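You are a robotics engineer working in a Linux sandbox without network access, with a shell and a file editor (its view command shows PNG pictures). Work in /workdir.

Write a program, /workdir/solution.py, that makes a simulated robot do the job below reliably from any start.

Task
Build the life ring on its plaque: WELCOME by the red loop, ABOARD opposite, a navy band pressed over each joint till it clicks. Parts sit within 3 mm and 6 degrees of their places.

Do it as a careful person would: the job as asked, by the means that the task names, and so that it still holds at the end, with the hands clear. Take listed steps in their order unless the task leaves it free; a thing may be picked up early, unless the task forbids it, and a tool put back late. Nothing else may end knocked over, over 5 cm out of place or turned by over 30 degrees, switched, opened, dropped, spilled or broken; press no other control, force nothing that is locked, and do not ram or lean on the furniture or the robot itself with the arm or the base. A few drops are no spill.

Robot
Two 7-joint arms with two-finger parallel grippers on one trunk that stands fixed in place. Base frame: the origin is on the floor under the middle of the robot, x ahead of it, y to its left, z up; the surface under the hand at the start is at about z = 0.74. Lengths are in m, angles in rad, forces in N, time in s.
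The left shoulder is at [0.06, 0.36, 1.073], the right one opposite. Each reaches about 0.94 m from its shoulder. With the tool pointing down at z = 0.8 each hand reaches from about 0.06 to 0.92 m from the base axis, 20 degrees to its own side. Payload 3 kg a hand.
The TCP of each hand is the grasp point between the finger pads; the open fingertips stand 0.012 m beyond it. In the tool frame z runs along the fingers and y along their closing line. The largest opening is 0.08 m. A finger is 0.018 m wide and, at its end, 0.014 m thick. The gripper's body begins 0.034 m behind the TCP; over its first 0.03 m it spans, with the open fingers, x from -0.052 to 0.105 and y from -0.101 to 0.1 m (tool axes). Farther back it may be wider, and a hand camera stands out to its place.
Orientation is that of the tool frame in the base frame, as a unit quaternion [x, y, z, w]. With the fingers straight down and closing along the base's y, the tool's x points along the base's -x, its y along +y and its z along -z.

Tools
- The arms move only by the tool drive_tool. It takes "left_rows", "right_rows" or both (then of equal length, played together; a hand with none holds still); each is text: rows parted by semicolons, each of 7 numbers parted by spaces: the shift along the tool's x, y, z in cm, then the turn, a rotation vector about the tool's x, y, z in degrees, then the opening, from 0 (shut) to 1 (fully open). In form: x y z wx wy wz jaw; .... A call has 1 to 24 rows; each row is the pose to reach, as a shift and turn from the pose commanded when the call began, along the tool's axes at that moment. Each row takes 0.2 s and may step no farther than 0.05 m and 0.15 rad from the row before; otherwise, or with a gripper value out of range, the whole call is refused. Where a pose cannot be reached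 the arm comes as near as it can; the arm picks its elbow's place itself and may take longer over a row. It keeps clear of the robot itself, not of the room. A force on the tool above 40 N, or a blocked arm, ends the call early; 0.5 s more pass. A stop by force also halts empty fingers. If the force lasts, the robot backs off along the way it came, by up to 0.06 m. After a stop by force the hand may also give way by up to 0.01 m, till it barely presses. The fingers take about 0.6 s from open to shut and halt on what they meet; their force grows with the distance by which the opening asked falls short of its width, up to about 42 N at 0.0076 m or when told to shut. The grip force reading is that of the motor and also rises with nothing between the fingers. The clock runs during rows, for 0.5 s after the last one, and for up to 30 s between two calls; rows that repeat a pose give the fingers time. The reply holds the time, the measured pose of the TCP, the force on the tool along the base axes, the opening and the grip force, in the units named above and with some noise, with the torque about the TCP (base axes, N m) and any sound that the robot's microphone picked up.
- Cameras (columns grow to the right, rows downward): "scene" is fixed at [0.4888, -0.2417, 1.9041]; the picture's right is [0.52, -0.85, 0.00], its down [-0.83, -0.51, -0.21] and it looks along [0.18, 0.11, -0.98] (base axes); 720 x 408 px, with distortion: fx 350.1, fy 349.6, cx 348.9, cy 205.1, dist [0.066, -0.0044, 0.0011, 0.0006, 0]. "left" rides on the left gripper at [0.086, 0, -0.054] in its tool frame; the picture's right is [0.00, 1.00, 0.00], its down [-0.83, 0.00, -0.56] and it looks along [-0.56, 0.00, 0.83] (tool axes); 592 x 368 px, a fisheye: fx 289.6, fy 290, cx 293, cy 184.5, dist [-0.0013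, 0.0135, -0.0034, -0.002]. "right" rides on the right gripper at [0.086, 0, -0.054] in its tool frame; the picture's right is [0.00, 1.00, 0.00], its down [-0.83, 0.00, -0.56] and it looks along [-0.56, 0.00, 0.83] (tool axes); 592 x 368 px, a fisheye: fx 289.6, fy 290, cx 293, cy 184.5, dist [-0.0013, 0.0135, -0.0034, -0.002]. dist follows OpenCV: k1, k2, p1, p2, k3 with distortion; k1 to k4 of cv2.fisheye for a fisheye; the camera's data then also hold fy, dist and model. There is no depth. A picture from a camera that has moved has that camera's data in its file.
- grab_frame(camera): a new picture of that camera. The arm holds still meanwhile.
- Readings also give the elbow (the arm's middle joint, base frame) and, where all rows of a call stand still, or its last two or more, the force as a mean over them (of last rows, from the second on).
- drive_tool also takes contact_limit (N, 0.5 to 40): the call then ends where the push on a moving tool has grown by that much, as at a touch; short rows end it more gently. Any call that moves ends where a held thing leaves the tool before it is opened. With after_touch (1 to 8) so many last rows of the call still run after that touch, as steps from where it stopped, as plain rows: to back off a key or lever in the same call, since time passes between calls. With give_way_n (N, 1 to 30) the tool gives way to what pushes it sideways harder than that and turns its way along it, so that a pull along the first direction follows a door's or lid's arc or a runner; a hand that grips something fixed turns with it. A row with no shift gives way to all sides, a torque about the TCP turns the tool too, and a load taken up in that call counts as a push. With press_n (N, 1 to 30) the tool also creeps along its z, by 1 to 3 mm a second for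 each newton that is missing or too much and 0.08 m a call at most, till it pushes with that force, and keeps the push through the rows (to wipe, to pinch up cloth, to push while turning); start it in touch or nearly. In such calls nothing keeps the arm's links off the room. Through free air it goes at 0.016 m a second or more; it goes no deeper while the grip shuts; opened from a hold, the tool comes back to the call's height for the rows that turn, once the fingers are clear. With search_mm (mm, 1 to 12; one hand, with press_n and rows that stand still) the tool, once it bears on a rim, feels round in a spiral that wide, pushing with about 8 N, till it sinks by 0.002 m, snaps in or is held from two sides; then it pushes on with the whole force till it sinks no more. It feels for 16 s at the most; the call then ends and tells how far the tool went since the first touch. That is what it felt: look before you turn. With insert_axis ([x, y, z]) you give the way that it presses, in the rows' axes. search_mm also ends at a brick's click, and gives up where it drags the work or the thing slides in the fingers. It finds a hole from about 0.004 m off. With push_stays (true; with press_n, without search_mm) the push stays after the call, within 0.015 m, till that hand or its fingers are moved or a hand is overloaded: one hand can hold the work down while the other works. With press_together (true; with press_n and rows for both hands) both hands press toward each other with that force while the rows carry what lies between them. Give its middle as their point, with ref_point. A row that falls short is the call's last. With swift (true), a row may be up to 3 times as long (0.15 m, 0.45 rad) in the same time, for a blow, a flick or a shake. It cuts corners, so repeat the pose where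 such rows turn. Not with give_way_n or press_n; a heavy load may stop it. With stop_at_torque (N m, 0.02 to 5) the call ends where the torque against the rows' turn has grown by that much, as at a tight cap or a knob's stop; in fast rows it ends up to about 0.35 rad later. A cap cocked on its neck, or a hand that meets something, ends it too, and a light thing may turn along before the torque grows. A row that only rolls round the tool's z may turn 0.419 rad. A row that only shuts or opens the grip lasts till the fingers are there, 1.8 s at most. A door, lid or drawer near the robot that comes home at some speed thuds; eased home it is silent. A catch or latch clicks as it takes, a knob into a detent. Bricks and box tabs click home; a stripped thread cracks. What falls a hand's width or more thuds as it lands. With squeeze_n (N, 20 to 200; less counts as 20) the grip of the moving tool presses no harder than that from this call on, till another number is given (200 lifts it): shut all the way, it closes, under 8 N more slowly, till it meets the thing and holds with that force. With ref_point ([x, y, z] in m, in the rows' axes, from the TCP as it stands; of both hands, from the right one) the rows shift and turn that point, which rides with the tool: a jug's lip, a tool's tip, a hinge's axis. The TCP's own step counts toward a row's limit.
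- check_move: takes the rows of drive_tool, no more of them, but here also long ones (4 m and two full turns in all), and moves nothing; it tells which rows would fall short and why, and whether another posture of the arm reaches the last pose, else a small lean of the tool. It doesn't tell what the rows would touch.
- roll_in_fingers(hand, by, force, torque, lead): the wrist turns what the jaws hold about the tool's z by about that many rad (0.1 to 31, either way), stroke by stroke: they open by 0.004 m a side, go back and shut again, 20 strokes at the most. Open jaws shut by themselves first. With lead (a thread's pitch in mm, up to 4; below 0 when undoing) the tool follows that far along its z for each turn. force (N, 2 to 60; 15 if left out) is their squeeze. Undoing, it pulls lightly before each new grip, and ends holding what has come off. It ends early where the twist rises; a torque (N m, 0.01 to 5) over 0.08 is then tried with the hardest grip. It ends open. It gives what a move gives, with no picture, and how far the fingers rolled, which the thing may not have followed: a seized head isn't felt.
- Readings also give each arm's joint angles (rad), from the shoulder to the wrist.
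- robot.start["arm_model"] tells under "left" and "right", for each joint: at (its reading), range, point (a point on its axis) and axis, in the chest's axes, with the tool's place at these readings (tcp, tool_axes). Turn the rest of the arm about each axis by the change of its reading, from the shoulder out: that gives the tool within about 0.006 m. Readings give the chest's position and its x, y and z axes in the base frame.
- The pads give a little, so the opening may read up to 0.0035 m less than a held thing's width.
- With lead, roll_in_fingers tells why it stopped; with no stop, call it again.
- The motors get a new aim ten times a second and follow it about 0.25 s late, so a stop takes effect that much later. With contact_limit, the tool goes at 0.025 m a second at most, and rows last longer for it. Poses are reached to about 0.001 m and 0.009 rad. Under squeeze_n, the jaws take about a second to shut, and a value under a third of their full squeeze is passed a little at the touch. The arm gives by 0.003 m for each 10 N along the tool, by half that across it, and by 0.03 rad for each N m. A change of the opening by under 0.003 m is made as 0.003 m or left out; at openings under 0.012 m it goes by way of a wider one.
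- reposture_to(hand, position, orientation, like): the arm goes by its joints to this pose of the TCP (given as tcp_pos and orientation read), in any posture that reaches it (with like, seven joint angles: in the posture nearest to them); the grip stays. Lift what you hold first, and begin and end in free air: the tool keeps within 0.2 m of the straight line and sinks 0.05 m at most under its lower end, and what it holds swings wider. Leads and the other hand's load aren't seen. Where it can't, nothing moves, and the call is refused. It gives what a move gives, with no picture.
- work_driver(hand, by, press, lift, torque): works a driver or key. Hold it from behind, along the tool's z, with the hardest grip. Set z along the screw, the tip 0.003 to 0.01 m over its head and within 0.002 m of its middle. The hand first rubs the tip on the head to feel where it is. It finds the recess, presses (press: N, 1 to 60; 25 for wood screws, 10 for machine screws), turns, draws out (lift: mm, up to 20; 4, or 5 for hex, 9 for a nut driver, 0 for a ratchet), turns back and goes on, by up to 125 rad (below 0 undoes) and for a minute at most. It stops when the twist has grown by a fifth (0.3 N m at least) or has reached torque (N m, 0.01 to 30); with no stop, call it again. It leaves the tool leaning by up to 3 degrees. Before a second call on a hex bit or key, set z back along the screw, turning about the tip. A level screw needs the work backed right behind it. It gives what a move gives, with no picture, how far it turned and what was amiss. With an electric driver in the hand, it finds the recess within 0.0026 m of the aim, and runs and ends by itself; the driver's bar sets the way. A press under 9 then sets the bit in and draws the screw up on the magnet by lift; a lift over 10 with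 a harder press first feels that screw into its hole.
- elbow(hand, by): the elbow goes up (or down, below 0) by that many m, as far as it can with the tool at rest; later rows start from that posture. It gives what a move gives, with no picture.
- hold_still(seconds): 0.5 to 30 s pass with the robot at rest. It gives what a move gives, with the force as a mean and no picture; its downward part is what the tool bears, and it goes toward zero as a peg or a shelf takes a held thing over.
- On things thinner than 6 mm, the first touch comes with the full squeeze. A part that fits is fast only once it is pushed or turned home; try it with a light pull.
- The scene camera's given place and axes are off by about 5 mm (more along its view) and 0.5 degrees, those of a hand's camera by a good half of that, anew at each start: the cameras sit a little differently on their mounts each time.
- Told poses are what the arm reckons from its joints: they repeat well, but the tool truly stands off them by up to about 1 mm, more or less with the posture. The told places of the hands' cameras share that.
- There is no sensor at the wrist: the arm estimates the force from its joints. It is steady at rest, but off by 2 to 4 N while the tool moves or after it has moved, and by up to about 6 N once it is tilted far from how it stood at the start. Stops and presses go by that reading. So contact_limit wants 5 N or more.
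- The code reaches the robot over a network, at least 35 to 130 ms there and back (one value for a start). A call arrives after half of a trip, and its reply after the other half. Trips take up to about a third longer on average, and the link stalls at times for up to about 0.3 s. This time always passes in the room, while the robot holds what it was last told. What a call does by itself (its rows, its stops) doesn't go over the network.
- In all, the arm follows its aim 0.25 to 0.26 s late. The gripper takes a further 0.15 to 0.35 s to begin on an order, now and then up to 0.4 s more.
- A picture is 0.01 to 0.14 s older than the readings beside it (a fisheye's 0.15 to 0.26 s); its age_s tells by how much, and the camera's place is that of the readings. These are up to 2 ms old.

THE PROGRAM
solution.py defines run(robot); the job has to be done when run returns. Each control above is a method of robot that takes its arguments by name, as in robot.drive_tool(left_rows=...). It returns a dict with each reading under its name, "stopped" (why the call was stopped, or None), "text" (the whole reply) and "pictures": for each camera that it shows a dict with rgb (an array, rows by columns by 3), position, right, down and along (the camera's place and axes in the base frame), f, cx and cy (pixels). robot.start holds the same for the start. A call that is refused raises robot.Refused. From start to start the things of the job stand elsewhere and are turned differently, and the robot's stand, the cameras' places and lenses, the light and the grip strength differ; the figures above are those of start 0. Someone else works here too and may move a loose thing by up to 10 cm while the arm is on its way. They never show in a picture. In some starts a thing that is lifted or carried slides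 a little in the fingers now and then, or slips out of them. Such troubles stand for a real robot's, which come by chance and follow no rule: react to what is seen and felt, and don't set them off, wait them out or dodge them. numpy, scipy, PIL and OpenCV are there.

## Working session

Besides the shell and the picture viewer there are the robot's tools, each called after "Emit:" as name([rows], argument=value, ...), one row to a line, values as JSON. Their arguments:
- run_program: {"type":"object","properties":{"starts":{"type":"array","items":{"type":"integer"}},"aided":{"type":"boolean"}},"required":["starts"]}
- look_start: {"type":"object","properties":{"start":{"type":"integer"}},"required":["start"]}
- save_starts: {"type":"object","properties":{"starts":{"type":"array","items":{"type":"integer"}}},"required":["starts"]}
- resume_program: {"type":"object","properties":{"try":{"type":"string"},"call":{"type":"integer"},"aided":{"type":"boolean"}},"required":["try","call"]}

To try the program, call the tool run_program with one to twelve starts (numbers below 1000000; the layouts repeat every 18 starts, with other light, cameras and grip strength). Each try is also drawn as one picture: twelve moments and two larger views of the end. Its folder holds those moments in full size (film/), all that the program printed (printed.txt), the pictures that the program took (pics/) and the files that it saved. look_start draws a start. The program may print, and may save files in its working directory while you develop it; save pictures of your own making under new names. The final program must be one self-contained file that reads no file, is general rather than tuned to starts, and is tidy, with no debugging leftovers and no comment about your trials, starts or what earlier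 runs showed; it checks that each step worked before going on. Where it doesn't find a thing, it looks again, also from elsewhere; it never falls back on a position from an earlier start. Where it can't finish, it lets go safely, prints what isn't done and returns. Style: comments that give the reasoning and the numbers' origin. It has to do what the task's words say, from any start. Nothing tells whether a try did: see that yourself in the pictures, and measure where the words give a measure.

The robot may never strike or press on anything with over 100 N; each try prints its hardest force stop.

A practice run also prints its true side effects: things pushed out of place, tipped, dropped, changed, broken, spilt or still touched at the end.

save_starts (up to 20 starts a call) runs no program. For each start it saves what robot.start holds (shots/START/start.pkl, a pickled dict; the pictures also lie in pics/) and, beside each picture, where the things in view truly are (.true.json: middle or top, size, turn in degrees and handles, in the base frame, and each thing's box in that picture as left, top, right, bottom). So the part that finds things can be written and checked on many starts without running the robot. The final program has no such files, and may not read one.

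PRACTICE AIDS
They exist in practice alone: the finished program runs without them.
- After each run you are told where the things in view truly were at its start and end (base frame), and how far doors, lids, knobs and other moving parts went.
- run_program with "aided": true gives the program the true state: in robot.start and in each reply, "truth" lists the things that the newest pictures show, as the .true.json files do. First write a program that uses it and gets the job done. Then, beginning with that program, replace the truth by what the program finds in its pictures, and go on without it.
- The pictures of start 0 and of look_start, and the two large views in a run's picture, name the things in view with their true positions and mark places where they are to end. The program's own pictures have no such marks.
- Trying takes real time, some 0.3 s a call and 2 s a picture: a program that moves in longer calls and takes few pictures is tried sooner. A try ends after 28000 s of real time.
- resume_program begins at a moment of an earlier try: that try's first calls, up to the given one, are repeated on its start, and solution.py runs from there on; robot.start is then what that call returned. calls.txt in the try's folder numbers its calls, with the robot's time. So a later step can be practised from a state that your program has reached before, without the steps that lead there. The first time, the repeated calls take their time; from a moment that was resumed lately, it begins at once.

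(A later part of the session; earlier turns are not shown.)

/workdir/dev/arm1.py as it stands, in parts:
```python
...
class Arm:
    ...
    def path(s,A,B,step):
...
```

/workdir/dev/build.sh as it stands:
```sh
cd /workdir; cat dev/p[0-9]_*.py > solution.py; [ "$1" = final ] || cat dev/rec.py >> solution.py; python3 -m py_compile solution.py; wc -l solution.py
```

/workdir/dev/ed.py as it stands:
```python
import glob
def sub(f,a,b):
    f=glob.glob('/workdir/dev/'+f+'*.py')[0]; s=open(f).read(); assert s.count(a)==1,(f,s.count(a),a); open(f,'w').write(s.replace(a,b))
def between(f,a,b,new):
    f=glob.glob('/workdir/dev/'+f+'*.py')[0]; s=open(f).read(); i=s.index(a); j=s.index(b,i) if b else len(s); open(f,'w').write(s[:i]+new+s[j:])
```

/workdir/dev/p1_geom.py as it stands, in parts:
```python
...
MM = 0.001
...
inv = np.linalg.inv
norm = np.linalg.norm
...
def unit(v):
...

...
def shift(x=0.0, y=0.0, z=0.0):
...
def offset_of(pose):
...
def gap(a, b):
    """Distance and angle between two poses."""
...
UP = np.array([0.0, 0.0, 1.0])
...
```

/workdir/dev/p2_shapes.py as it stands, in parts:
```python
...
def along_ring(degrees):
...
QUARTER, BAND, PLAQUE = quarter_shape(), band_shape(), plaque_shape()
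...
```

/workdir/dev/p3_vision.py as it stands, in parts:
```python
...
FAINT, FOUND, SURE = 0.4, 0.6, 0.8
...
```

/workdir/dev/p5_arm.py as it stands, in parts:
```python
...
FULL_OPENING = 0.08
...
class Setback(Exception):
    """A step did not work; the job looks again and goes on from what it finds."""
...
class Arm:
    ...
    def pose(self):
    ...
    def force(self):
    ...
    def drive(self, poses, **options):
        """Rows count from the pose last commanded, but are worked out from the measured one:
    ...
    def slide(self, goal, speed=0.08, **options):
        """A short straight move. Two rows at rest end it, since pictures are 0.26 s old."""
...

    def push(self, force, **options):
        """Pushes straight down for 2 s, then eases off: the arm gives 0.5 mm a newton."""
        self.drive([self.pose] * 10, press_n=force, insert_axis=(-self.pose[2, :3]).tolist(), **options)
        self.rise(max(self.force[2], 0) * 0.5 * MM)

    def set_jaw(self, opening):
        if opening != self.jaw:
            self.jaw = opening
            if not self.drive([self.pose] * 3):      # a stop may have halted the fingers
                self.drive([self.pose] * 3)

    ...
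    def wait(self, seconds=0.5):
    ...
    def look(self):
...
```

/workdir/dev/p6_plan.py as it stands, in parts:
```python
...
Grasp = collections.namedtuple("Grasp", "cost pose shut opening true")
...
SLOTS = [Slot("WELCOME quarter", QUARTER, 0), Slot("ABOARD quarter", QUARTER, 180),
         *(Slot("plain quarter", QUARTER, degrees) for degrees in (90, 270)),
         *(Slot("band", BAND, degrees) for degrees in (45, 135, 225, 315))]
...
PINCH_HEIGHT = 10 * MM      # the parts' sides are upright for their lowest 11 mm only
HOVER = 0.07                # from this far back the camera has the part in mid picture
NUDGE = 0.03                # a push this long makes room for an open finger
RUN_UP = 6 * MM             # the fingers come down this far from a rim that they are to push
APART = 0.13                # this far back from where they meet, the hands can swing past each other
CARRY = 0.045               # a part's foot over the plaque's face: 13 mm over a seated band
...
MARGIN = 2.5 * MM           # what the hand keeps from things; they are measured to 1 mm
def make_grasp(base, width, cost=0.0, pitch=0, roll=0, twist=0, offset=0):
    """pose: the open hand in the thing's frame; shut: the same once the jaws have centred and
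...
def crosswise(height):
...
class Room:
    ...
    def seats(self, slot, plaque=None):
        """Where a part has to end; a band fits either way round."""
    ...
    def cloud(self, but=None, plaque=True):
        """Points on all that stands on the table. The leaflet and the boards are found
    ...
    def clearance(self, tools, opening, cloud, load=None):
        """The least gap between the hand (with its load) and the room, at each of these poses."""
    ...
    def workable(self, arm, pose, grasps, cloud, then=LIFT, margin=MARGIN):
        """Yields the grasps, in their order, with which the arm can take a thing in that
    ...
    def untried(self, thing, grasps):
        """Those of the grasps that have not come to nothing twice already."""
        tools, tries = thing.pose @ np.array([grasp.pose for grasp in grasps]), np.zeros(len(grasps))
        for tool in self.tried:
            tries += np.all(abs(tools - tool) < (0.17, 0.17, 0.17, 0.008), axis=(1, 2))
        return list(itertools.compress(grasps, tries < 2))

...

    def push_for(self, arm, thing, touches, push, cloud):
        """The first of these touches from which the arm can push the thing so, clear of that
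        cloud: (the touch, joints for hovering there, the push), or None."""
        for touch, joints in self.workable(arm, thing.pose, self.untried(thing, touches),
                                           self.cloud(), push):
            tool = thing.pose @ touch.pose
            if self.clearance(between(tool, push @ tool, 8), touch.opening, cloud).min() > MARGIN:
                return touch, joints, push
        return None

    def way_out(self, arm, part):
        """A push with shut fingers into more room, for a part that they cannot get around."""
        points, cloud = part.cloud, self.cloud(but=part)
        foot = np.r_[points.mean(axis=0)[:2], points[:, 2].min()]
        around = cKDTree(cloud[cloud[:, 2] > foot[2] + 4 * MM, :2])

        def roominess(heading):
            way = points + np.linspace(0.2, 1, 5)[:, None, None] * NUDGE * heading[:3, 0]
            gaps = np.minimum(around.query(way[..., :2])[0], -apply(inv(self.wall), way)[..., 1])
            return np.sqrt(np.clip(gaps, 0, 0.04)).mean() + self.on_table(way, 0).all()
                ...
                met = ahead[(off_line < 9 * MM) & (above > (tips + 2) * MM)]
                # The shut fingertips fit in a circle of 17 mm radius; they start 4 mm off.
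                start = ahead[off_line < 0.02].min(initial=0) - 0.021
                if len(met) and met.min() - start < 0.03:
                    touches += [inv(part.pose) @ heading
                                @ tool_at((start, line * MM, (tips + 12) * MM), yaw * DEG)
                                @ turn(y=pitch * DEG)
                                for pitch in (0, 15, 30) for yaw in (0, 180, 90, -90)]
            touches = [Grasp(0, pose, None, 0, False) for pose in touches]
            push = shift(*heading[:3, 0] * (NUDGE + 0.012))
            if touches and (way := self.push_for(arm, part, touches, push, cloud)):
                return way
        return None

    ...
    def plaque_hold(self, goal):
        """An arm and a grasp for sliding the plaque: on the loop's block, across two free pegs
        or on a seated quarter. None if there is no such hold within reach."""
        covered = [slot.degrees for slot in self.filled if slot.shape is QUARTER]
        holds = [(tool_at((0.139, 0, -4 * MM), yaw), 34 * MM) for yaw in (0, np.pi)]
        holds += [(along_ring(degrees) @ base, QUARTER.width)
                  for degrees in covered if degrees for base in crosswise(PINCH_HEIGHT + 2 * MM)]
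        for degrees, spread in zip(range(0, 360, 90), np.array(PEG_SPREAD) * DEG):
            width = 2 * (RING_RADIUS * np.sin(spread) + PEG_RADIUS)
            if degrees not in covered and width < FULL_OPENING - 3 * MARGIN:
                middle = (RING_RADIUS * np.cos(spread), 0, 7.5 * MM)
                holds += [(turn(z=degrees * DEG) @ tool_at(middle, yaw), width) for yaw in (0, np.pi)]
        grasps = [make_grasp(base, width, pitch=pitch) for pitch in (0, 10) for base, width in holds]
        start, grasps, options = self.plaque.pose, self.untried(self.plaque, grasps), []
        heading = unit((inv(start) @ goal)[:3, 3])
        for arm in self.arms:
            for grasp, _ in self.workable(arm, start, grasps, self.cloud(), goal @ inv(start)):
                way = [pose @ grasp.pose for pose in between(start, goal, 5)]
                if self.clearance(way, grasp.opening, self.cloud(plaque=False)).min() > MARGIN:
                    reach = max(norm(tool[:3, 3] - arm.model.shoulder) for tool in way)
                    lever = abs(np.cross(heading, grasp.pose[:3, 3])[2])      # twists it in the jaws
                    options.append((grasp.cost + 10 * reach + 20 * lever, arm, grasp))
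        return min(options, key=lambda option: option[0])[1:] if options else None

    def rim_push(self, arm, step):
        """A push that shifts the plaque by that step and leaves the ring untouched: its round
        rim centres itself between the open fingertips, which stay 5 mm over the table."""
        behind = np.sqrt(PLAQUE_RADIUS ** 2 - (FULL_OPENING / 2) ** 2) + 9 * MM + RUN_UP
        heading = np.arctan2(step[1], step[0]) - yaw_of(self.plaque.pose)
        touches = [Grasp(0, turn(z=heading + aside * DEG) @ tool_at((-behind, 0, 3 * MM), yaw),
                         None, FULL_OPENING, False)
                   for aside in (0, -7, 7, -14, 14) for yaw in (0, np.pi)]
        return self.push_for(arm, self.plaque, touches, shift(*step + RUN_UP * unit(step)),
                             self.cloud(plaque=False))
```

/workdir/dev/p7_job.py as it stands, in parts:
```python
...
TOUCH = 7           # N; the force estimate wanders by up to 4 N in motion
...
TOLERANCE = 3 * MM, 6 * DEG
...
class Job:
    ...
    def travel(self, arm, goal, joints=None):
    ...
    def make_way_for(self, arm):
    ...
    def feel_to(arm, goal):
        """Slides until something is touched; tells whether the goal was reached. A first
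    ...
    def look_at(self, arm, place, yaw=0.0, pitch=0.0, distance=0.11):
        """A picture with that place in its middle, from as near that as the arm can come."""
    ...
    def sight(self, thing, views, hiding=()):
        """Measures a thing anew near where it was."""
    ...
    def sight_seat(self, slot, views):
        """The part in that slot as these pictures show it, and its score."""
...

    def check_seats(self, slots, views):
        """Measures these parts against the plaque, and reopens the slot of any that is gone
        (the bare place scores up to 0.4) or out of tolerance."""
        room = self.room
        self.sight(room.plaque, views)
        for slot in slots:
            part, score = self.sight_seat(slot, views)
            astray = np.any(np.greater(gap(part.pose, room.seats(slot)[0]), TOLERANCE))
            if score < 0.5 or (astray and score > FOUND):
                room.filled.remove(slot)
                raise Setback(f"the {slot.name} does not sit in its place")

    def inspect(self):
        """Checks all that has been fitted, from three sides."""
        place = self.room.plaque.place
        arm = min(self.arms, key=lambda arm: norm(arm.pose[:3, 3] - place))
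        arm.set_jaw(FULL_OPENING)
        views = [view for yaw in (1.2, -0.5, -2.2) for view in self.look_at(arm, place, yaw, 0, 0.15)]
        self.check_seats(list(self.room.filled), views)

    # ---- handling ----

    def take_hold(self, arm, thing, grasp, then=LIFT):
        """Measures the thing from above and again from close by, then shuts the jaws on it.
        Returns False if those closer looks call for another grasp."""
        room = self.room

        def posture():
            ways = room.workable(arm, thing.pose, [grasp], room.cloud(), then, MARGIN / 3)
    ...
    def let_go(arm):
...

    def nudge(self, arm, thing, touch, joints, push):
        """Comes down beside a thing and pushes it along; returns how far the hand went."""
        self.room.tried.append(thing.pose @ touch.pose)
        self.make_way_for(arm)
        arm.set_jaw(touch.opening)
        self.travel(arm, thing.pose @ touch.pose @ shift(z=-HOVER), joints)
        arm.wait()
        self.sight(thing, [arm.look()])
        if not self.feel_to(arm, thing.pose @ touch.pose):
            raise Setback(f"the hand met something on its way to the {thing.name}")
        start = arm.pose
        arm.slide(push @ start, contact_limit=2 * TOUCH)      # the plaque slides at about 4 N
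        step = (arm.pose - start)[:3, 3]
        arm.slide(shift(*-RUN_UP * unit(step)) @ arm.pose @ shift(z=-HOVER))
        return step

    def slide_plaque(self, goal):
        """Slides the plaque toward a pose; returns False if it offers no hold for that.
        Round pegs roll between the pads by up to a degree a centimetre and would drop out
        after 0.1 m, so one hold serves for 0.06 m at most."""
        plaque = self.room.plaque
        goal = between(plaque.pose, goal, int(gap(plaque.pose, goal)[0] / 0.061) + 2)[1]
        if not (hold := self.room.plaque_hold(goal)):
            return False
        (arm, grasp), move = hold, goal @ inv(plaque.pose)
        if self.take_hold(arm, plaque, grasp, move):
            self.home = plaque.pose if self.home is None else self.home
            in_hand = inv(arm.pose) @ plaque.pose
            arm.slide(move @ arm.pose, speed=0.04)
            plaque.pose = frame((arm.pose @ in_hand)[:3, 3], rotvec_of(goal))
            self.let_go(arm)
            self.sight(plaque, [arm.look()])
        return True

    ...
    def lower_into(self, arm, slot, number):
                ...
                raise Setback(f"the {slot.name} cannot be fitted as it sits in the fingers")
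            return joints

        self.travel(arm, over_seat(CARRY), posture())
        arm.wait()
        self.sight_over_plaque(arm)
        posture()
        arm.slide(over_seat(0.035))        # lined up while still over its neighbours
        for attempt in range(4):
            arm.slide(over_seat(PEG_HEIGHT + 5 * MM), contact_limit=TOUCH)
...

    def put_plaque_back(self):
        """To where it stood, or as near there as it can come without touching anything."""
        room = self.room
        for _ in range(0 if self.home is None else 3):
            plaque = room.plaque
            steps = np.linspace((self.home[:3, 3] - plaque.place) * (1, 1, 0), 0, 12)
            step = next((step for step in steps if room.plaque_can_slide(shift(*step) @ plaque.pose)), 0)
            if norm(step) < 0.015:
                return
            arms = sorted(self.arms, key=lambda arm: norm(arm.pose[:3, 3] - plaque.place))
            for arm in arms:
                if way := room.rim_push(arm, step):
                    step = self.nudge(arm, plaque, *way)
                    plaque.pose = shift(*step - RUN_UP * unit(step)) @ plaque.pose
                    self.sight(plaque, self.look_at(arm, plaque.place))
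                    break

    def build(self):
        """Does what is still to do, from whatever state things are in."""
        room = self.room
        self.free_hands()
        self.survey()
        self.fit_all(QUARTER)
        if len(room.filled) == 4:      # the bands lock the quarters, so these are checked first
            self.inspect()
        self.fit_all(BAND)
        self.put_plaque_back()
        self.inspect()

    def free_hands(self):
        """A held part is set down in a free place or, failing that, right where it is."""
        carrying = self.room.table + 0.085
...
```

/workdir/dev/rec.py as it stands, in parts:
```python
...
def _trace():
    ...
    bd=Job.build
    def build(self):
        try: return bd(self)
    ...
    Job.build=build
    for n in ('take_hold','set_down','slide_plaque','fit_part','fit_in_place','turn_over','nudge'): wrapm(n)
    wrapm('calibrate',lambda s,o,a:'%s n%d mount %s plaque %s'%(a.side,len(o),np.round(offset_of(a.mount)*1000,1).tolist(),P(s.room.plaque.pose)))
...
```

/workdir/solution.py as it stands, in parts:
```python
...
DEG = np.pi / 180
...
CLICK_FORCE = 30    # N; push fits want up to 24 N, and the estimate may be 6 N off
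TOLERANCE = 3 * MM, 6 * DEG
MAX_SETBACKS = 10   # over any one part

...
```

Emit:
resume_program(try="024_start39", call=527)

```text
start 39: the program ran to its end; ended at 1161 s after 187 calls; force stops 6, the hardest at 40 N; side effects: none; picture: runs/026_start39/film.png
truly, at the start (base frame, m): round plaque middle [0.667, -0.03, 0.753], turned 87.0 degrees; welcome ring quarter middle [0.867, 0.427, 0.763], turned -104.0 degrees; aboard ring quarter middle [0.676, 0.384, 0.763], turned -30.0 degrees; plain ring quarter middle [0.83, -0.505, 0.763], turned -21.0 degrees; plain ring quarter middle [0.673, -0.502, 0.763], turned 78.0 degrees; navy band middle [0.843, 0.164, 0.765], turned -167.0 degrees; navy band middle [0.66, 0.194, 0.761], turned -92.0 degrees; navy band middle [0.809, -0.363, 0.765], turned 0.0 degrees; navy band middle [0.687, -0.246, 0.761], turned -14.0 degrees; life ring parts board middle [0.777, 0.289, 0.744], turned -90.0 degrees; life ring parts board middle [0.741, -0.407, 0.744], turned -86.0 degrees
truly, at the end (base frame, m): round plaque middle [0.608, 0.012, 0.753], turned 27.0 degrees; welcome ring quarter middle [0.581, 0.065, 0.768], turned 27.0 degrees; aboard ring quarter middle [0.653, -0.073, 0.768], turned -153.0 degrees; plain ring quarter middle [0.686, 0.031, 0.768], turned -63.0 degrees; plain ring quarter middle [0.548, -0.041, 0.768], turned 117.0 degrees; navy band middle [0.699, -0.032, 0.77], turned 116.0 degrees; navy band middle [0.644, 0.078, 0.77], turned -151.0 degrees; navy band middle [0.534, 0.022, 0.77], turned -61.0 degrees; navy band middle [0.59, -0.087, 0.77], turned 28.0 degrees; life ring parts board middle [0.777, 0.289, 0.744], turned -90.0 degrees; leaflet middle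 [1.025, -0.139, 0.873], turned -87.0 degrees; life ring parts board middle [0.741, -0.407, 0.744], turned -86.0 degrees
X shut-x left -90 [(22, False), (30, False)] [-0.6  2.9] -0.2
X shut-x right 110 [] [ 1.2 -2.6] 0.6
X shut-y left -50 [(24, False)] [-1.4  4.1] 0.7
X shut-y right 110 [] [ 0.4 -4.5] -0.6
X open40 left -30 [(9, True), (12, True), (13, True), (20, True), (25, True), (28, True)] [-7.8  4.9] 0.3
X open40 right 130 [] [ 2.5 -2.3] -0.9
X shut-x left -80 [] [0.2 3.3] 0.3
X shut-x right 80 [] [ 0.1 -3.7] -0.5
X shut-y left -80 [] [0.4 4. ] 0.5
X shut-y right 80 [] [-0.9 -3.9] -0.2
X open40 left -140 [] [1.  3.6] -1.7
X open40 right 120 [] [ 0.8 -3.3] 0.8
```

```bash
cd /workdir
python3 tmp/acc2.py 023_start44 | cut -c1-220
```

```text
before [168, 171] [580.2  55.8] 2.0 0: -0.3  0.5 | 180: -0.6 -0.1 | 90:  0.0  0.3 | 270:  0.6  0.0
      173 left 135 [0.5156, 0.1156, 0.7744] [-0.21, -0.55, 1.34] [0.04, -0.07, 0.11]
      174 left 135 [0.5161, 0.1153, 0.7728] [-6.67, 2.7, 26.76] [0.03, 0.16, 0.15]
      175 left 135 [0.5155, 0.1163, 0.7737] [0.19, -1.32, -1.08] [0.08, -0.02, 0.24]
      176 left 135 [0.5157, 0.1164, 0.7739] [0.3, -0.41, -0.55] [0.04, 0.01, 0.23]
after  [178] [580.2  55.7] 2.1 0: -0.5  0.3 | 180: -0.4  0.9 | 90: -0.1 -0.7 | 270: -0.2  0.0 | B135:  0.1 -0.4 -0.1
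before [192, 195] [578.5  55.6] 2.3 0: -0.1 -0.5 | 180: -1.2  0.8 | 90:  0.4 -0.3 | 270: -0.3  0.3 | B135:  0.0 -0.4  0.2
      197 right 225 [0.5186, -0.0097, 0.7744] [0.89, -0.59, 1.96] [0.14, -0.05, 0.08]
      198 right 225 [0.5193, -0.0087, 0.7726] [-6.18, -5.97, 26.59] [-0.14, 0.08, 0.07]
      199 right 225 [0.5185, -0.0096, 0.7729] [0.46, -0.29, 0.38] [0.14, -0.14, 0.07]
      200 right 225 [0.5185, -0.0098, 0.7727] [0.63, -0.36, -0.22] [0.09, 0.0, 0.0]
after  [202] [577.  54.] 2.0 0: -0.2 -0.3 | 180: -0.1 -1.6 | 90: -0.3  0.6 | 270: -0.2  1.3 | B135: -1.8 -0.6 -0.6 | B225:  0.7 -0.0 -0.1
before [216, 219] [578.6  53.6] 1.7 0: -0.4  0.0 | 180: -0.1 -1.4 | 90: -0.5  0.6 | 270: -0.4  1.2 | B135: -2.3 -1.9 -1.8 | B225:  0.4 -0.1 -0.2
      221 left 45 [0.6386, 0.1178, 0.7755] [-3.22, -0.82, 3.33] [0.06, -0.25, 0.08]
      222 left 45 [0.6391, 0.1172, 0.7737] [-11.75, 4.08, 26.37] [0.06, -0.06, 0.08]
      223 left 45 [0.6387, 0.1172, 0.7739] [-1.47, -0.33, 3.9] [0.03, -0.24, 0.08]
      224 left 45 [0.6388, 0.1171, 0.7727] [-1.18, -0.86, 1.94] [0.09, -0.16, 0.11]
after  [226] [578.8  53.5] 1.8 0:  0.2 -0.3 | 180: -0.0 -1.5 | 90: -0.8  0.7 | 270: -0.2  1.2 | B135: -2.0 -2.9  0.1 | B225:  0.9  0.1 -0.1 | B45: -0.7 -0.7 -0.6
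before [240, 243] [577.1  53.5] 2.1 0:  0.4 -0.5 | 180: -0.2 -2.0 | 90: -2.0  0.7 | 270:  0.1  1.3 | B135: -2.7 -0.0 -1.3 | B225:  0.5 -0.9 -0.1 | B45:  0.1 -0.3 -0.1
      245 right 315 [0.6418, -0.0061, 0.7758] [0.21, -1.18, 1.08] [0.05, 0.01, 0.04]
      246 right 315 [0.6424, -0.0054, 0.773] [-10.15, -6.46, 24.96] [-0.13, 0.02, 0.12]
      247 right 315 [0.6423, -0.0052, 0.7729] [-0.69, -0.83, 5.81] [-0.05, -0.14, 0.11]
      248 right 315 [0.6422, -0.0052, 0.7729] [-0.58, -0.07, -0.44] [-0.07, -0.09, 0.04]
after  [250] [577.1  53.3] 2.0 0: -0.0  0.4 | 180:  0.9 -0.8 | 90: -0.7  0.5 | 270:  0.5  0.6 | B135: -1.5 -0.7 -1.5 | B225:  0.3  0.2 -0.5 | B45:  0.2 -0.1 -0.3 | B315: -0.6  0.9  0.2
end [254, 257, 260] [578.   53.9] 1.9 0:  0.1  0.2 | 180:  0.5 -1.4 | 90: -0.3  0.6 | 270:  0.8  0.6 | B135: -1.8 -0.5 -2.1 | B225:  0.7  0.0 -0.6 | B45: -0.4 -0.2 -0.2 | B315: -0.4  0.6 -0.2
```

```bash
cd /workdir && cat > tmp/e.py <<'E'
import sys; sys.path.insert(0,'/workdir/dev')
from ed import *
between('p5','    def push(self','    def set_jaw','''    def push(self, force, **options):
        """Pushes down for 2 s, then eases off. For each newton the joints give by 0.5 mm upward
        and 0.09 mm outward; the hand aims against both, so that the push itself is straight."""
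        give = (0.5 * UP + 0.09 * unit((self.pose[:3, 3] - self.model.shoulder) * (1, 1, 0))) * MM
        axis = -unit(give) @ self.pose[:3, :3]
        self.drive([self.pose] * 10, press_n=force, insert_axis=axis.tolist(), **options)
        self.slide(shift(*give * max(self.force[2], 0)) @ self.pose)

''')
between('p6','\n    def rim_push',None,'\n')
sub('p6','RUN_UP = 6 * MM             # the fingers come down this far from a rim that they are to push\n','')
between('p6','    def push_for','    def way_out','')
sub('p6','''        """A push with shut fingers into more room, for a part that they cannot get around."""''',
'''        """A push with shut fingers into more room, for a part that they cannot get around:
        (where they come down, the joints for hovering there, the push), or None."""''')
sub('p6','''            touches = [Grasp(0, pose, None, 0, False) for pose in touches]
            push = shift(*heading[:3, 0] * (NUDGE + 0.012))
            if touches and (way := self.push_for(arm, part, touches, push, cloud)):
                return way
''','''            touches = self.untried(part, [Grasp(0, pose, None, 0, False) for pose in touches])
            push = shift(*heading[:3, 0] * (NUDGE + 0.012))
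            for touch, joints in self.workable(arm, part.pose, touches, self.cloud(), push):
                tool = part.pose @ touch.pose
                if self.clearance(between(tool, push @ tool, 8), 0, cloud).min() > MARGIN:
                    return touch, joints, push
''')
sub('p6','''        tools, tries = thing.pose @ np.array([grasp.pose for grasp in grasps]), np.zeros(len(grasps))
''','''        tools = thing.pose @ np.reshape([grasp.pose for grasp in grasps], (-1, 4, 4))
        tries = np.zeros(len(grasps))
''')
between('p7','    def nudge','    def slide_plaque','''    def nudge(self, arm, part, touch, joints, push):
        """Comes down beside a part and pushes it along."""
        self.room.tried.append(part.pose @ touch.pose)
        self.make_way_for(arm)
        arm.set_jaw(touch.opening)
        self.travel(arm, part.pose @ touch.pose @ shift(z=-HOVER), joints)
        arm.wait()
        self.sight(part, [arm.look()])
        if not self.feel_to(arm, part.pose @ touch.pose):
            raise Setback(f"the hand met something on its way to the {part.name}")
        arm.slide(push @ arm.pose, contact_limit=2 * TOUCH)
        arm.slide(shift(*-6 * MM * unit(push[:3, 3])) @ arm.pose @ shift(z=-HOVER))

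''')
between('p7','    def check_seats','    # ---- handling','''    def check_seats(self, slots, views):
        """Measures these parts against the plaque, and returns how each stands off its seat.
        The slot of one that is gone (the bare place scores up to 0.4) or astray is reopened."""
        room, errors = self.room, {}
        self.sight(room.plaque, views)
        for slot in slots:
            part, score = self.sight_seat(slot, views)
            seat = room.seats(slot)[0]
            if score < 0.5 or (score > FOUND and np.any(np.greater(gap(part.pose, seat), TOLERANCE))):
                room.filled.remove(slot)
                raise Setback(f"the {slot.name} does not sit in its place")
            errors[slot] = offset_of(inv(seat) @ part.pose)[:2]
        return errors

    def inspect(self):
        """Checks all that has been fitted, from three sides."""
        place = self.room.plaque.place
        arm = min(self.arms, key=lambda arm: norm(arm.pose[:3, 3] - place))
        arm.set_jaw(FULL_OPENING)
        views = [view for yaw in (1.2, -0.5, -2.2) for view in self.look_at(arm, place, yaw, 0, 0.15)]
        return self.check_seats(list(self.room.filled), views)

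''')
between('p7','    def put_plaque_back','    def build','''    def put_plaque_back(self):
        """To where it stood, or as near there as it can come without touching anything."""
        room = self.room
        for _ in range(0 if self.home is None else 4):
            steps = np.linspace((self.home - room.plaque.place) * (1, 1, 0), 0, 12)
            goals = (shift(*step) @ room.plaque.pose for step in steps if norm(step) > 0.02)
            goal = next(filter(room.plaque_can_slide, goals), None)
            if goal is None or not self.slide_plaque(goal):
                return

    def true_up(self):
        """A band rides on a quarter, which shifts in its play on the pegs whenever the ring is
        touched. One that has come within 1 mm of the tolerance is drawn back: halfway only,
        since the quarter may carry a second band."""
        errors = self.inspect()
        for _ in range(3):
            slot = max(SLOTS[4:], key=lambda slot: norm(errors[slot]))
            if norm(errors[slot]) < TOLERANCE[0] - MM:
                return
            band, plaque = along_ring(slot.degrees) @ shift(*errors[slot]), self.room.plaque
            grasps = [make_grasp(band @ base, BAND.width, pitch=pitch)
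                      for pitch in (0, 10, 20) for base in crosswise(PINCH_HEIGHT + 2 * MM)]
            if not (hold := self.room.best_hold(grasps, plaque.pose)):
                return
            arm, grasp = hold
            if self.take_hold(arm, plaque, grasp, np.eye(4)):
                arm.slide(plaque.pose @ band @ shift(*-errors[slot] / 2) @ inv(band) @ grasp.pose)
                self.let_go(arm)
            errors = self.inspect()

''')
sub('p7','''        self.put_plaque_back()
        self.inspect()''','''        self.true_up()
        if self.home is not None:
            self.put_plaque_back()
            self.true_up()''')
sub('p7','range(0 if self.home is None else 4)','range(4)')
sub('p7','self.home = plaque.pose if self.home is None else self.home','self.home = plaque.place if self.home is None else self.home')
between('p6','        start, grasps, options = self.plaque.pose',None,'''        return self.best_hold(grasps, goal)

    def best_hold(self, grasps, goal):
        """Of these grasps in the plaque's frame, the one best for taking it to that pose, and
        its arm; or None. A hold beside the line of the push would twist in the jaws."""
        start, grasps, options = self.plaque.pose, self.untried(self.plaque, grasps), []
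        heading = unit((inv(start) @ goal)[:3, 3].round(6))
        for arm in self.arms:
            for grasp, _ in self.workable(arm, start, grasps, self.cloud(), goal @ inv(start)):
                way = [pose @ grasp.pose for pose in between(start, goal, 5)]
                if self.clearance(way, grasp.opening, self.cloud(plaque=False)).min() > MARGIN:
                    reach = max(norm(tool[:3, 3] - arm.model.shoulder) for tool in way)
                    lever = abs(np.cross(heading, grasp.pose[:3, 3])[2])
                    options.append((grasp.cost + 10 * reach + 20 * lever, arm, grasp))
        return min(options, key=lambda option: option[0])[1:] if options else None

''')
E
python3 tmp/e.py && sed -i "s/'turn_over','nudge')/'turn_over','nudge','true_up')/" dev/rec.py && sh dev/build.sh; grep -n "untried\|tried" dev/p*.py
```

```text
1931 solution.py
dev/p6_plan.py:109:        self.tried = []         # where a hand has reached for something since a part was fitted
dev/p6_plan.py:236:    def untried(self, thing, grasps):
dev/p6_plan.py:240:        for tool in self.tried:
dev/p6_plan.py:258:        grasps = self.untried(part, [grasp for grasp in grasps_of(part.shape) if grasp.true])
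dev/p6_plan.py:265:        grasps, makeshift = self.untried(part, grasps_of(part.shape)), None
dev/p6_plan.py:298:            touches = self.untried(part, [Grasp(0, pose, None, 0, False) for pose in touches])
dev/p6_plan.py:397:        start, grasps, options = self.plaque.pose, self.untried(self.plaque, grasps), []
dev/p7_job.py:46:        stop can come from the force estimate alone, so it is tried once more from there."""
dev/p7_job.py:225:        room.tried.append(thing.pose @ grasp.pose)
dev/p7_job.py:292:        self.room.tried.append(part.pose @ touch.pose)
dev/p7_job.py:377:        self.room.tried = []
```

```bash
cd /workdir && cat > tmp/e.py <<'E'
import sys; sys.path.insert(0,'/workdir/dev')
from ed import *
sub('p7','if norm(errors[slot]) < TOLERANCE[0] - MM:','if norm(errors[slot]) < TRUE_ENOUGH:')
sub('p7','TOLERANCE = 3 * MM, 6 * DEG\n','TOLERANCE = 3 * MM, 6 * DEG      # the task\'s\nTRUE_ENOUGH = 2 * MM      # the tolerance, less twice what the cameras may be off\n')
sub('p7','''touched. One that has come within 1 mm of the tolerance is drawn back: halfway only,
        since the quarter may carry a second band."""''','''touched. One that has come near the tolerance is drawn back: halfway only, since the
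        quarter may carry a second band."""''')
E
python3 tmp/e.py && sh dev/build.sh && echo "TRUE_ENOUGH=1.1*MM" >> solution.py
```

```text
1932 solution.py
```

Emit:
run_program(starts=[50,51,52,54])

```text
start 50: the program ran to its end; ended at 596 s after 386 calls; force stops 0; side effects: none; picture: runs/027_start50/film.png
truly, at the start (base frame, m): round plaque middle [0.666, -0.049, 0.753], turned -90.0 degrees; welcome ring quarter middle [0.754, 0.441, 0.763], turned 86.0 degrees; aboard ring quarter middle [0.61, 0.46, 0.763], turned -15.0 degrees; plain ring quarter middle [0.764, -0.463, 0.763], turned -107.0 degrees; plain ring quarter middle [0.607, -0.401, 0.763], turned -37.0 degrees; navy band middle [0.763, 0.24, 0.765], turned -86.0 degrees; navy band middle [0.558, 0.156, 0.761], turned 137.0 degrees; navy band middle [0.793, -0.308, 0.765], turned 143.0 degrees; navy band middle [0.637, -0.232, 0.765], turned 106.0 degrees; life ring parts board middle [0.682, -0.387, 0.744], turned -98.0 degrees; life ring parts board middle [0.672, 0.31, 0.744], turned -90.0 degrees; leaflet middle [0.958, -0.04, 0.873], turned -91.0 degrees
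truly, at the end (base frame, m): round plaque middle [0.661, -0.045, 0.753], turned -91.0 degrees; welcome ring quarter middle [0.722, -0.046, 0.768], turned -91.0 degrees; aboard ring quarter middle [0.564, -0.043, 0.768], turned 88.0 degrees; plain ring quarter middle [0.644, 0.034, 0.768], turned 0.0 degrees; plain ring quarter middle [0.64, -0.123, 0.768], turned 178.0 degrees; navy band middle [0.706, 0.016, 0.77], turned -180.0 degrees; navy band middle [0.582, 0.019, 0.77], turned 88.0 degrees; navy band middle [0.579, -0.105, 0.77], turned -1.0 degrees; navy band middle [0.704, -0.108, 0.77], turned 88.0 degrees; life ring parts board middle [0.672, 0.31, 0.744], turned -90.0 degrees; life ring parts board middle [0.682, -0.387, 0.744], turned -98.0 degrees
Looking again: the band is not where it was seen.
The life ring is built, and all its parts were seen in their places.

start 51: the program ran to its end; ended at 972 s after 594 calls; force stops 0; side effects: none; picture: runs/027_start51/film.png
truly, at the start (base frame, m): round plaque middle [0.733, 0.052, 0.753], turned -96.0 degrees; welcome ring quarter middle [0.822, 0.504, 0.763], turned -1.0 degrees; aboard ring quarter middle [0.652, 0.5, 0.763], turned 115.0 degrees; plain ring quarter middle [0.904, -0.327, 0.763], turned -174.0 degrees; plain ring quarter middle [0.75, -0.325, 0.763], turned -93.0 degrees; navy band middle [0.83, 0.305, 0.765], turned -38.0 degrees; navy band middle [0.695, 0.277, 0.765], turned 99.0 degrees; navy band middle [0.841, -0.171, 0.765], turned -114.0 degrees; navy band middle [0.711, -0.171, 0.765], turned -55.0 degrees; life ring parts board middle [0.803, -0.268, 0.744], turned -93.0 degrees
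truly, at the end (base frame, m): round plaque middle [0.728, 0.049, 0.753], turned -93.0 degrees; welcome ring quarter middle [0.788, 0.046, 0.768], turned -93.0 degrees; aboard ring quarter middle [0.632, 0.054, 0.768], turned 87.0 degrees; plain ring quarter middle [0.705, -0.029, 0.768], turned 176.0 degrees; plain ring quarter middle [0.713, 0.128, 0.768], turned -3.0 degrees; navy band middle [0.652, 0.115, 0.77], turned 87.0 degrees; navy band middle [0.774, 0.109, 0.77], turned -3.0 degrees; navy band middle [0.644, -0.009, 0.77], turned 176.0 degrees; navy band middle [0.768, -0.015, 0.77], turned -93.0 degrees; shredded paper tuft middle [0.478, -0.716, 0.983], turned -60.0 degrees; life ring parts board middle [0.726, 0.409, 0.744], turned -70.0 degrees; shredded paper tuft middle [0.399, -0.761, 0.983], turned -60.0 degrees; left small pail handle middle [0.497, -0.758, 0.929], turned to -0.0 degrees (shut 0.0, open 266.0)
truly, parts that move: left small pail handle turns from 0 (shut) to 266 (open) degrees: -0 at the start, -0 to -0 on the way, -0 at the end
Looking again: something slipped from the left hand.
Looking again: something slipped from the left hand.
Looking again: something slipped from the right hand.
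Looking again: something slipped from the left hand.
The life ring is built, and all its parts were seen in their places.

start 52: the program ran to its end; ended at 1352 s after 840 calls; force stops 0; side effects: none; picture: runs/027_start52/film.png
truly, at the start (base frame, m): round plaque middle [0.663, -0.032, 0.753], turned 85.0 degrees; welcome ring quarter middle [0.814, 0.411, 0.763], turned -165.0 degrees; aboard ring quarter middle [0.634, 0.424, 0.763], turned 177.0 degrees; plain ring quarter middle [0.674, -0.348, 0.763], turned -179.0 degrees; plain ring quarter middle [0.604, -0.466, 0.763], turned 3.0 degrees; navy band middle [0.833, 0.256, 0.765], turned 97.0 degrees; navy band middle [0.695, 0.234, 0.765], turned -48.0 degrees; navy band middle [0.841, -0.294, 0.765], turned -99.0 degrees; navy band middle [0.62, -0.258, 0.765], turned -155.0 degrees; life ring parts board middle [0.717, 0.336, 0.744], turned -82.0 degrees; life ring parts board middle [0.727, -0.361, 0.744], turned -90.0 degrees
truly, at the end (base frame, m): round plaque middle [0.655, -0.034, 0.753], turned 96.0 degrees; welcome ring quarter middle [0.595, -0.04, 0.768], turned 96.0 degrees; aboard ring quarter middle [0.75, -0.023, 0.768], turned -82.0 degrees; plain ring quarter middle [0.664, 0.047, 0.768], turned 6.0 degrees; plain ring quarter middle [0.681, -0.111, 0.768], turned -174.0 degrees; navy band middle [0.605, 0.024, 0.77], turned 96.0 degrees; navy band middle [0.727, 0.036, 0.77], turned -174.0 degrees; navy band middle [0.618, -0.1, 0.77], turned 6.0 degrees; navy band middle [0.742, -0.087, 0.77], turned -82.0 degrees; life ring parts board middle [0.717, 0.336, 0.744], turned -82.0 degrees; life ring parts board middle [0.727, -0.361, 0.744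], turned -90.0 degrees
Looking again: the plaque is not where it was seen.
Looking again: the plaque is not where it was seen.
Looking again: the plaque is not where it was seen.
Looking again: the plaque is not where it was seen.
Looking again: the plaque is not where it was seen.
Looking again: the plaque is not where it was seen.
Looking again: the plaque is not where it was seen.
Looking again: something slipped from the left hand.
Looking again: reposture_to was refused: it found no way there; nothing moved.
Looking again: the band is not where it was seen.
Looking again: the band is not where it was seen.
Looking again: the plaque is not where it was seen.
Looking again: the plaque is not where it was seen.
Looking again: the plaque is not where it was seen.
The life ring is built, and all its parts were seen in their places.

start 54: the program ran to its end; ended at 1060 s after 677 calls; force stops 0; side effects: none; picture: runs/027_start54/film.png
truly, at the start (base frame, m): round plaque middle [0.711, -0.033, 0.753], turned 90.0 degrees; welcome ring quarter middle [0.842, 0.424, 0.763], turned 93.0 degrees; aboard ring quarter middle [0.697, 0.432, 0.763], turned 174.0 degrees; plain ring quarter middle [0.878, -0.369, 0.763], turned 179.0 degrees; plain ring quarter middle [0.666, -0.487, 0.763], turned 68.0 degrees; navy band middle [0.865, 0.227, 0.765], turned 83.0 degrees; navy band middle [0.656, 0.199, 0.761], turned -126.0 degrees; navy band middle [0.887, -0.236, 0.761], turned -168.0 degrees; navy band middle [0.683, -0.309, 0.765], turned 46.0 degrees; life ring parts board middle [0.791, 0.323, 0.744], turned -101.0 degrees; life ring parts board middle [0.76, -0.383, 0.744], turned -94.0 degrees
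truly, at the end (base frame, m): round plaque middle [0.706, -0.027, 0.753], turned 90.0 degrees; welcome ring quarter middle [0.645, -0.027, 0.768], turned 90.0 degrees; aboard ring quarter middle [0.802, -0.028, 0.768], turned -90.0 degrees; plain ring quarter middle [0.724, 0.052, 0.768], turned 0.0 degrees; plain ring quarter middle [0.723, -0.106, 0.768], turned 180.0 degrees; navy band middle [0.662, 0.035, 0.77], turned 90.0 degrees; navy band middle [0.786, 0.035, 0.77], turned 179.0 degrees; navy band middle [0.661, -0.089, 0.77], turned -1.0 degrees; navy band middle [0.785, -0.089, 0.77], turned 90.0 degrees; life ring parts board middle [0.76, -0.383, 0.744], turned -94.0 degrees
truly, parts that move: left small pail handle turns from 0 (shut) to 266 (open) degrees: -0 at the start, -0 to -0 on the way, -0 at the end
Looking again: something slipped from the left hand.
Looking again: something slipped from the right hand.
Looking again: something slipped from the right hand.
Looking again: the plaque is not where it was seen.
Looking again: the plaque is not where it was seen.
Looking again: the plaque is not where it was seen.
Looking again: the plaque is not where it was seen.
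The life ring is built, and all its parts were seen in their places.
```

```bash
cd /workdir && python3 tmp/acc.py '027_*'; grep -B4 "plaque is not" runs/027_start54/trace.txt | cut -c1-150 | head -30; grep -B3 "Looking" runs/027_start52/trace.txt | cut -c1-150 | head -80
```

```text
50   -1  0.7  0.3 -0.1 |  0.3  0.1 -0.1 |  0.0 -0.4  0.2 |  0.1 -0.1  0.0 | -0.1  0.7  1.3 | -0.5 -0.1 -0.7 | -0.4 -0.9  0.3 | -0.7  0.5 -0.5
51   -3 -0.2 -0.0 -0.0 | -0.2 -0.3  0.2 |  0.6 -0.0  0.0 |  0.5  0.1 -0.1 | -0.3  0.8  0.3 |  0.1 -0.8  0.0 | -0.3 -0.7 -1.1 | -0.8 -0.3  0.2
52 -174 -0.4 -0.6  0.3 | -0.1 -0.9  0.5 |  0.7  0.4 -0.2 |  0.7  0.4 -0.2 | -0.6  0.5 -0.6 |  0.5  1.0  1.6 | -0.7  0.7 -0.4 | -0.1 -0.7  0.1
54  180  0.5  0.1 -0.0 | -0.2 -0.2  0.1 |  0.5 -0.6  0.3 |  0.7  0.1 -0.0 |  0.4 -0.2 -0.5 | -0.3 -0.2  0.4 | -0.4  0.7 -0.2 | -0.3  0.1  0.0
    seat band n3 0.99 0.6mm 0.7deg
[447 702s] slide_plaque [729.3, -33.9, 753.8] [-0.0, -0.1, 176.4]
[447 702s] take_hold right plaque cost 0.0 
    refit plaque 0.00 d=[0.0, 0.0, 0.0, 0.0, -0.0, 0.0] 
Looking again: the plaque is not where it was seen.
--
    seat band n3 0.97 0.7mm 0.9deg
[486 762s] slide_plaque [729.3, -33.9, 755.1] [-0.0, -0.0, 176.5]
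[486 762s] take_hold right plaque cost 0.0 
    refit plaque 0.00 d=[0.0, 0.0, 0.0, -0.0, 0.0, 0.0] 
Looking again: the plaque is not where it was seen.
--
    refit plaque 0.96 d=[2.9, -3.0, 1.6, -0.0, -0.0, 1.2] 
[536 838s] slide_plaque [729.3, -33.9, 755.8] [-0.0, 0.0, 177.7]
[536 838s] take_hold right plaque cost 0.0 
    refit plaque 0.00 d=[0.0, 0.0, 0.0, -0.0, 0.0, 0.0] 
Looking again: the plaque is not where it was seen.
--
    seat band n3 0.98 0.6mm 0.6deg
[595 930s] slide_plaque [729.3, -33.9, 755.1] [-0.0, 0.0, 177.9]
[595 930s] take_hold right plaque cost 0.0 
    refit plaque 0.00 d=[0.0, 0.0, 0.0, -0.0, -0.0, -0.0] 
Looking again: the plaque is not where it was seen.
[64 101s] take_hold right plaque cost 0.0 
    refit plaque 0.90 d=[-0.0, 0.1, 0.0, 0.0, -0.0, -0.0] 
    refit plaque 0.27 d=[-2.5, -25.5, 1.0, -0.0, -0.0, 22.0] 
Looking again: the plaque is not where it was seen.
--
[120 188s] take_hold left plaque cost 0.0 
    refit plaque 0.93 d=[0.8, 0.4, -0.5, 0.0, 0.0, 0.0] 
    refit plaque 0.20 d=[-0.4, 0.4, -0.4, 0.0, 0.0, 0.0] 
Looking again: the plaque is not where it was seen.
--
[176 277s] take_hold left plaque cost 0.0 
    refit plaque 0.67 d=[0.1, 0.4, -0.5, 0.0, 0.0, 0.0] 
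    refit plaque 0.20 d=[-0.0, -0.4, -0.4, 0.0, 0.0, 0.0] 
Looking again: the plaque is not where it was seen.
--
[209 322s] take_hold left plaque cost 0.0 
    refit plaque 0.80 d=[-0.1, 0.7, 0.5, -0.0, -0.0, -0.0] 
    refit plaque 0.20 d=[0.1, 0.6, 0.2, 0.0, -0.0, 0.0] 
Looking again: the plaque is not where it was seen.
--
[265 423s] slide_plaque [609.6, 16.9, 755.1] [0.0, 0.1, 177.2]
[265 423s] take_hold left plaque cost 0.0 
    refit plaque 0.53 d=[0.4, 0.7, -0.5, 0.0, 0.0, 0.0] 
Looking again: the plaque is not where it was seen.
--
[329 531s] slide_plaque [609.6, 17.0, 754.1] [0.0, 0.0, 177.2]
[329 531s] take_hold left plaque cost 0.0 
    refit plaque 0.00 d=[0.0, 0.0, 0.0, 0.0, -0.0, -0.0] 
Looking again: the plaque is not where it was seen.
--
[368 595s] slide_plaque [610.1, 16.8, 755.0] [-0.0, 0.0, 177.2]
[368 595s] take_hold left plaque cost 0.0 
    refit plaque 0.00 d=[0.0, 0.0, 0.0, 0.0, 0.0, -0.0] 
Looking again: the plaque is not where it was seen.
--
    refit band(held) 1.00 d=[0.3, -0.5, 0.7, 0.3, -0.0, -0.1] 
[476 754s] fit_part left band  315
  [477 756s reposture_to] stopped (left hand): the held thing left the tool 
Looking again: something slipped from the left hand.
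--
  [refused] reposture_to it found no way there; nothing moved
  [refused] reposture_to it found no way there; nothing moved
  [refused] reposture_to it found no way there; nothing moved
Looking again: reposture_to was refused: it found no way there; nothing moved.
--
[561 882s] survey -> ba[306.8, -429.7, 754.7] [0.7, -89.1, -15.7]
[561 882s] take_hold right band cost 8.7
    refit band 0.32 d=[8.3, -28.1, 0.7, 0.2, -43.7, -4.4] [313.1, -424.8, 782.9] [5.0, -84.8, -27.3]
Looking again: the band is not where it was seen.
--
[592 940s] survey -> ba[308.5, -218.9, 775.4] [5.2, -2.5, -89.9]
[592 940s] take_hold right band cost 1.3
    refit band 0.33 d=[2.2, -41.0, 53.6, -71.5, 52.6, 48.2] [269.9, -216.4, 830.7] [-60.8, -29.0, -7.2]
Looking again: the band is not where it was seen.
--
[670 1080s] slide_plaque [681.1, -33.8, 754.8] [-0.0, -0.0, 176.9]
[670 1080s] take_hold right plaque cost 0.0 
    refit plaque 0.00 d=[0.0, 0.0, 0.0, -0.0, -0.0, -0.0] 
Looking again: the plaque is not where it was seen.
--
[709 1141s] slide_plaque [681.1, -33.8, 754.7] [-0.0, -0.0, 177.0]
[709 1141s] take_hold right plaque cost 0.0 
    refit plaque 0.00 d=[0.0, 0.0, 0.0, -0.0, -0.0, -0.0] 
Looking again: the plaque is not where it was seen.
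--
    refit plaque 0.99 d=[0.8, -0.7, 0.2, 0.0, -0.0, -0.0] 
    refit plaque 1.00 d=[0.3, -0.1, 0.3, 0.0, -0.0, -0.2] 
    refit plaque 0.23 d=[-1.7, -2.2, -1.4, -0.0, -0.0, 6.3] 
Looking again: the plaque is not where it was seen.
```

```bash
cd /workdir && awk '/\[476 754s\]/,/\[670 1080s\] slide/' runs/027_start52/trace.txt | cut -c1-170 | head -90; python3 tmp/calls.py 027_start52 476 486 | cut -c1-170; grep -n "refused" -B1 -A1 runs/027_start52/calls.txt | head
```

```text
[476 754s] fit_part left band  315
  [477 756s reposture_to] stopped (left hand): the held thing left the tool 
Looking again: something slipped from the left hand.
    seat band n4 0.38 10.7mm 1.8deg
    seat band n4 0.35 10.6mm 1.8deg
    refit band 0.41 d=[6.3, -0.8, -0.9, -1.3, 3.0, -0.5] [302.1, -382.8, 765.5] [-2.5, 0.3, 43.1]
    refit band 0.41 d=[6.3, -0.8, -0.9, -1.3, 3.0, -0.5] [302.1, -382.8, 765.5] [-2.5, 0.3, 43.1]
    refit band 0.55 d=[-0.3, -6.0, 0.2, -2.1, 0.5, -7.6] [289.3, -429.5, 755.0] [-8.3, 81.5, -22.7]
    refit band 0.70 d=[-6.0, 2.6, -4.7, -6.7, 176.8, 4.8] [310.3, -419.5, 804.0] [3.4, -2.2, -90.4]
[506 792s] survey -> ba[841.6, -293.8, 748.7] [-0.3, -0.1, 126.3]; ba[310.3, -419.5, 804.0] [3.4, -2.2, -90.4]
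[506 792s] take_hold right band cost 0.0
    refit band 0.98 d=[0.8, 0.9, 1.3, 0.7, 0.2, 0.0] [840.3, -293.7, 750.1] [-0.5, 0.6, 126.3]
    refit band 0.98 d=[0.1, -0.4, -0.2, -0.1, -0.7, 0.0] [840.7, -293.4, 749.8] [0.2, 0.5, 126.4]
    refit band(held) 1.00 d=[0.4, -0.4, -0.1, -0.2, 0.0, -0.3] 
[516 826s] fit_part right band  45
    refit band(held) 0.96 d=[-0.0, -0.1, -0.0, -0.0, 0.0, 0.0] 
    refit plaque 0.97 d=[0.4, 0.6, 1.7, 0.0, 0.0, 0.3] 
    refit band(held) 0.93 d=[0.0, -0.0, -0.0, -0.1, -0.0, -0.1] 
    refit plaque 0.98 d=[0.2, 0.0, 0.0, 0.0, 0.0, 0.0] 
  [525 838s drive_tool]  {'heard': 'snap'}
    refit plaque 0.99 d=[-0.1, -0.4, -0.3, 0.0, -0.0, -0.3] 
    seat band n1 0.82 0.6mm 0.4deg
[529 843s] take_hold left band cost 0.7
  [refused] reposture_to it found no way there; nothing moved
  [refused] reposture_to it found no way there; nothing moved
  [refused] reposture_to it found no way there; nothing moved
Looking again: reposture_to was refused: it found no way there; nothing moved.
    seat band n4 0.20 7.2mm 0.4deg
    refit band 0.69 d=[-2.6, 1.2, 30.7, -178.6, 0.2, -0.2] [306.8, -429.7, 754.7] [0.7, -89.1, -15.7]
[561 882s] survey -> ba[306.8, -429.7, 754.7] [0.7, -89.1, -15.7]
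[561 882s] take_hold right band cost 8.7
    refit band 0.32 d=[8.3, -28.1, 0.7, 0.2, -43.7, -4.4] [313.1, -424.8, 782.9] [5.0, -84.8, -27.3]
Looking again: the band is not where it was seen.
    seat band n4 0.35 9.9mm 1.5deg
    refit band 0.63 d=[-16.1, 0.1, -4.8, -0.4, 175.6, -0.1] [308.5, -218.9, 775.4] [5.2, -2.5, -89.9]
[592 940s] survey -> ba[308.5, -218.9, 775.4] [5.2, -2.5, -89.9]
[592 940s] take_hold right band cost 1.3
    refit band 0.33 d=[2.2, -41.0, 53.6, -71.5, 52.6, 48.2] [269.9, -216.4, 830.7] [-60.8, -29.0, -7.2]
Looking again: the band is not where it was seen.
[622 995s] survey -> ba[806.0, 273.4, 761.7] [0.9, 89.0, 39.3]
[622 995s] take_hold left band cost 4.0
    refit band 1.00 d=[-1.1, 1.4, 0.9, 0.6, 0.9, -0.8] [804.6, 273.1, 763.1] [0.2, 89.7, 116.8]
    refit band 1.00 d=[-0.3, -0.1, 0.1, -0.2, 0.2, 0.1] [804.3, 273.1, 763.0] [0.2, 89.8, 63.5]
    refit band(held) 1.00 d=[-0.3, 0.3, 0.1, 0.8, 0.0, -0.2] 
[632 1018s] set_down left 
[637 1030s] take_hold left band cost 0.0
    refit band 0.96 d=[0.9, -0.1, 1.0, 0.7, -0.1, -2.3] [549.9, 259.1, 741.3] [0.1, 0.7, -92.3]
    refit band 0.96 d=[0.2, 0.1, 0.1, -0.1, 0.2, 0.3] [550.0, 258.9, 741.4] [-0.1, 0.6, -92.1]
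    refit band(held) 0.98 d=[0.4, 0.3, -0.1, -0.0, -0.0, -0.1] 
[647 1045s] fit_part left band  315
    refit band(held) 0.91 d=[0.0, 0.0, -0.0, 0.1, -0.0, -0.0] 
    refit plaque 0.97 d=[-1.8, -0.1, 1.5, -0.0, 0.0, 0.1] 
    refit band(held) 0.89 d=[-0.0, -0.4, -0.1, -0.3, -1.1, 0.2] 
    refit plaque 0.97 d=[-0.0, 0.0, 0.1, -0.0, -0.0, -0.0] 
  [656 1058s drive_tool]  {'heard': 'snap'}
    refit plaque 0.99 d=[0.2, -0.2, -0.1, -0.0, 0.0, -0.1] 
    seat band n1 0.88 0.9mm 0.8deg
[660 1063s] true_up
    refit plaque 1.00 d=[0.2, 0.7, -0.5, 0.0, 0.0, -0.0] 
    seat WELCOME n3 1.00 0.3mm 0.0deg
    seat ABOARD  n3 1.00 0.7mm 0.2deg
    seat plain q n3 1.00 0.6mm 0.2deg
    seat plain q n3 1.00 0.8mm 0.5deg
    seat band n3 0.99 0.3mm 0.2deg
    seat band n3 0.97 0.6mm 0.5deg
    seat band n3 0.99 0.1mm 0.3deg
    seat band n3 0.97 0.7mm 0.3deg
[670 1080s] slide_plaque [681.1, -33.8, 754.8] [-0.0, -0.0, 176.9]
476 pic left
477 repos l [0.8021, 0.2116, 0.822] 0.0 4.1 [0.6, 0.8, -0.4] [] stopped (left hand): the held thing left the tool; the commanded pose  
479 drive l [0.8033, 0.2141, 0.8209] 0.0139 0.1 [1.47, 0.01, 0.61] []  
480 drive l [0.8029, 0.2153, 0.8912] 0.0139 0.0 [0.62, 1.07, -0.11] []  
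481 drive l [0.803, 0.2152, 0.8911] 0.0801 0.0 [0.81, 1.59, -0.31] []  
482 drive r [0.4201, -0.3299, 1.0301] 0.0799 0.0 [-0.83, -2.38, 0.23] []  
483 repos l [0.5198, 0.1, 0.9998] 0.0801 0.1 [2.2, 0.9, 0.0] []  
485 pic left
486 repos l [0.6198, 0.2404, 0.9999] 0.0801 0.0 [1.1, -0.5, 1.4] []  
```

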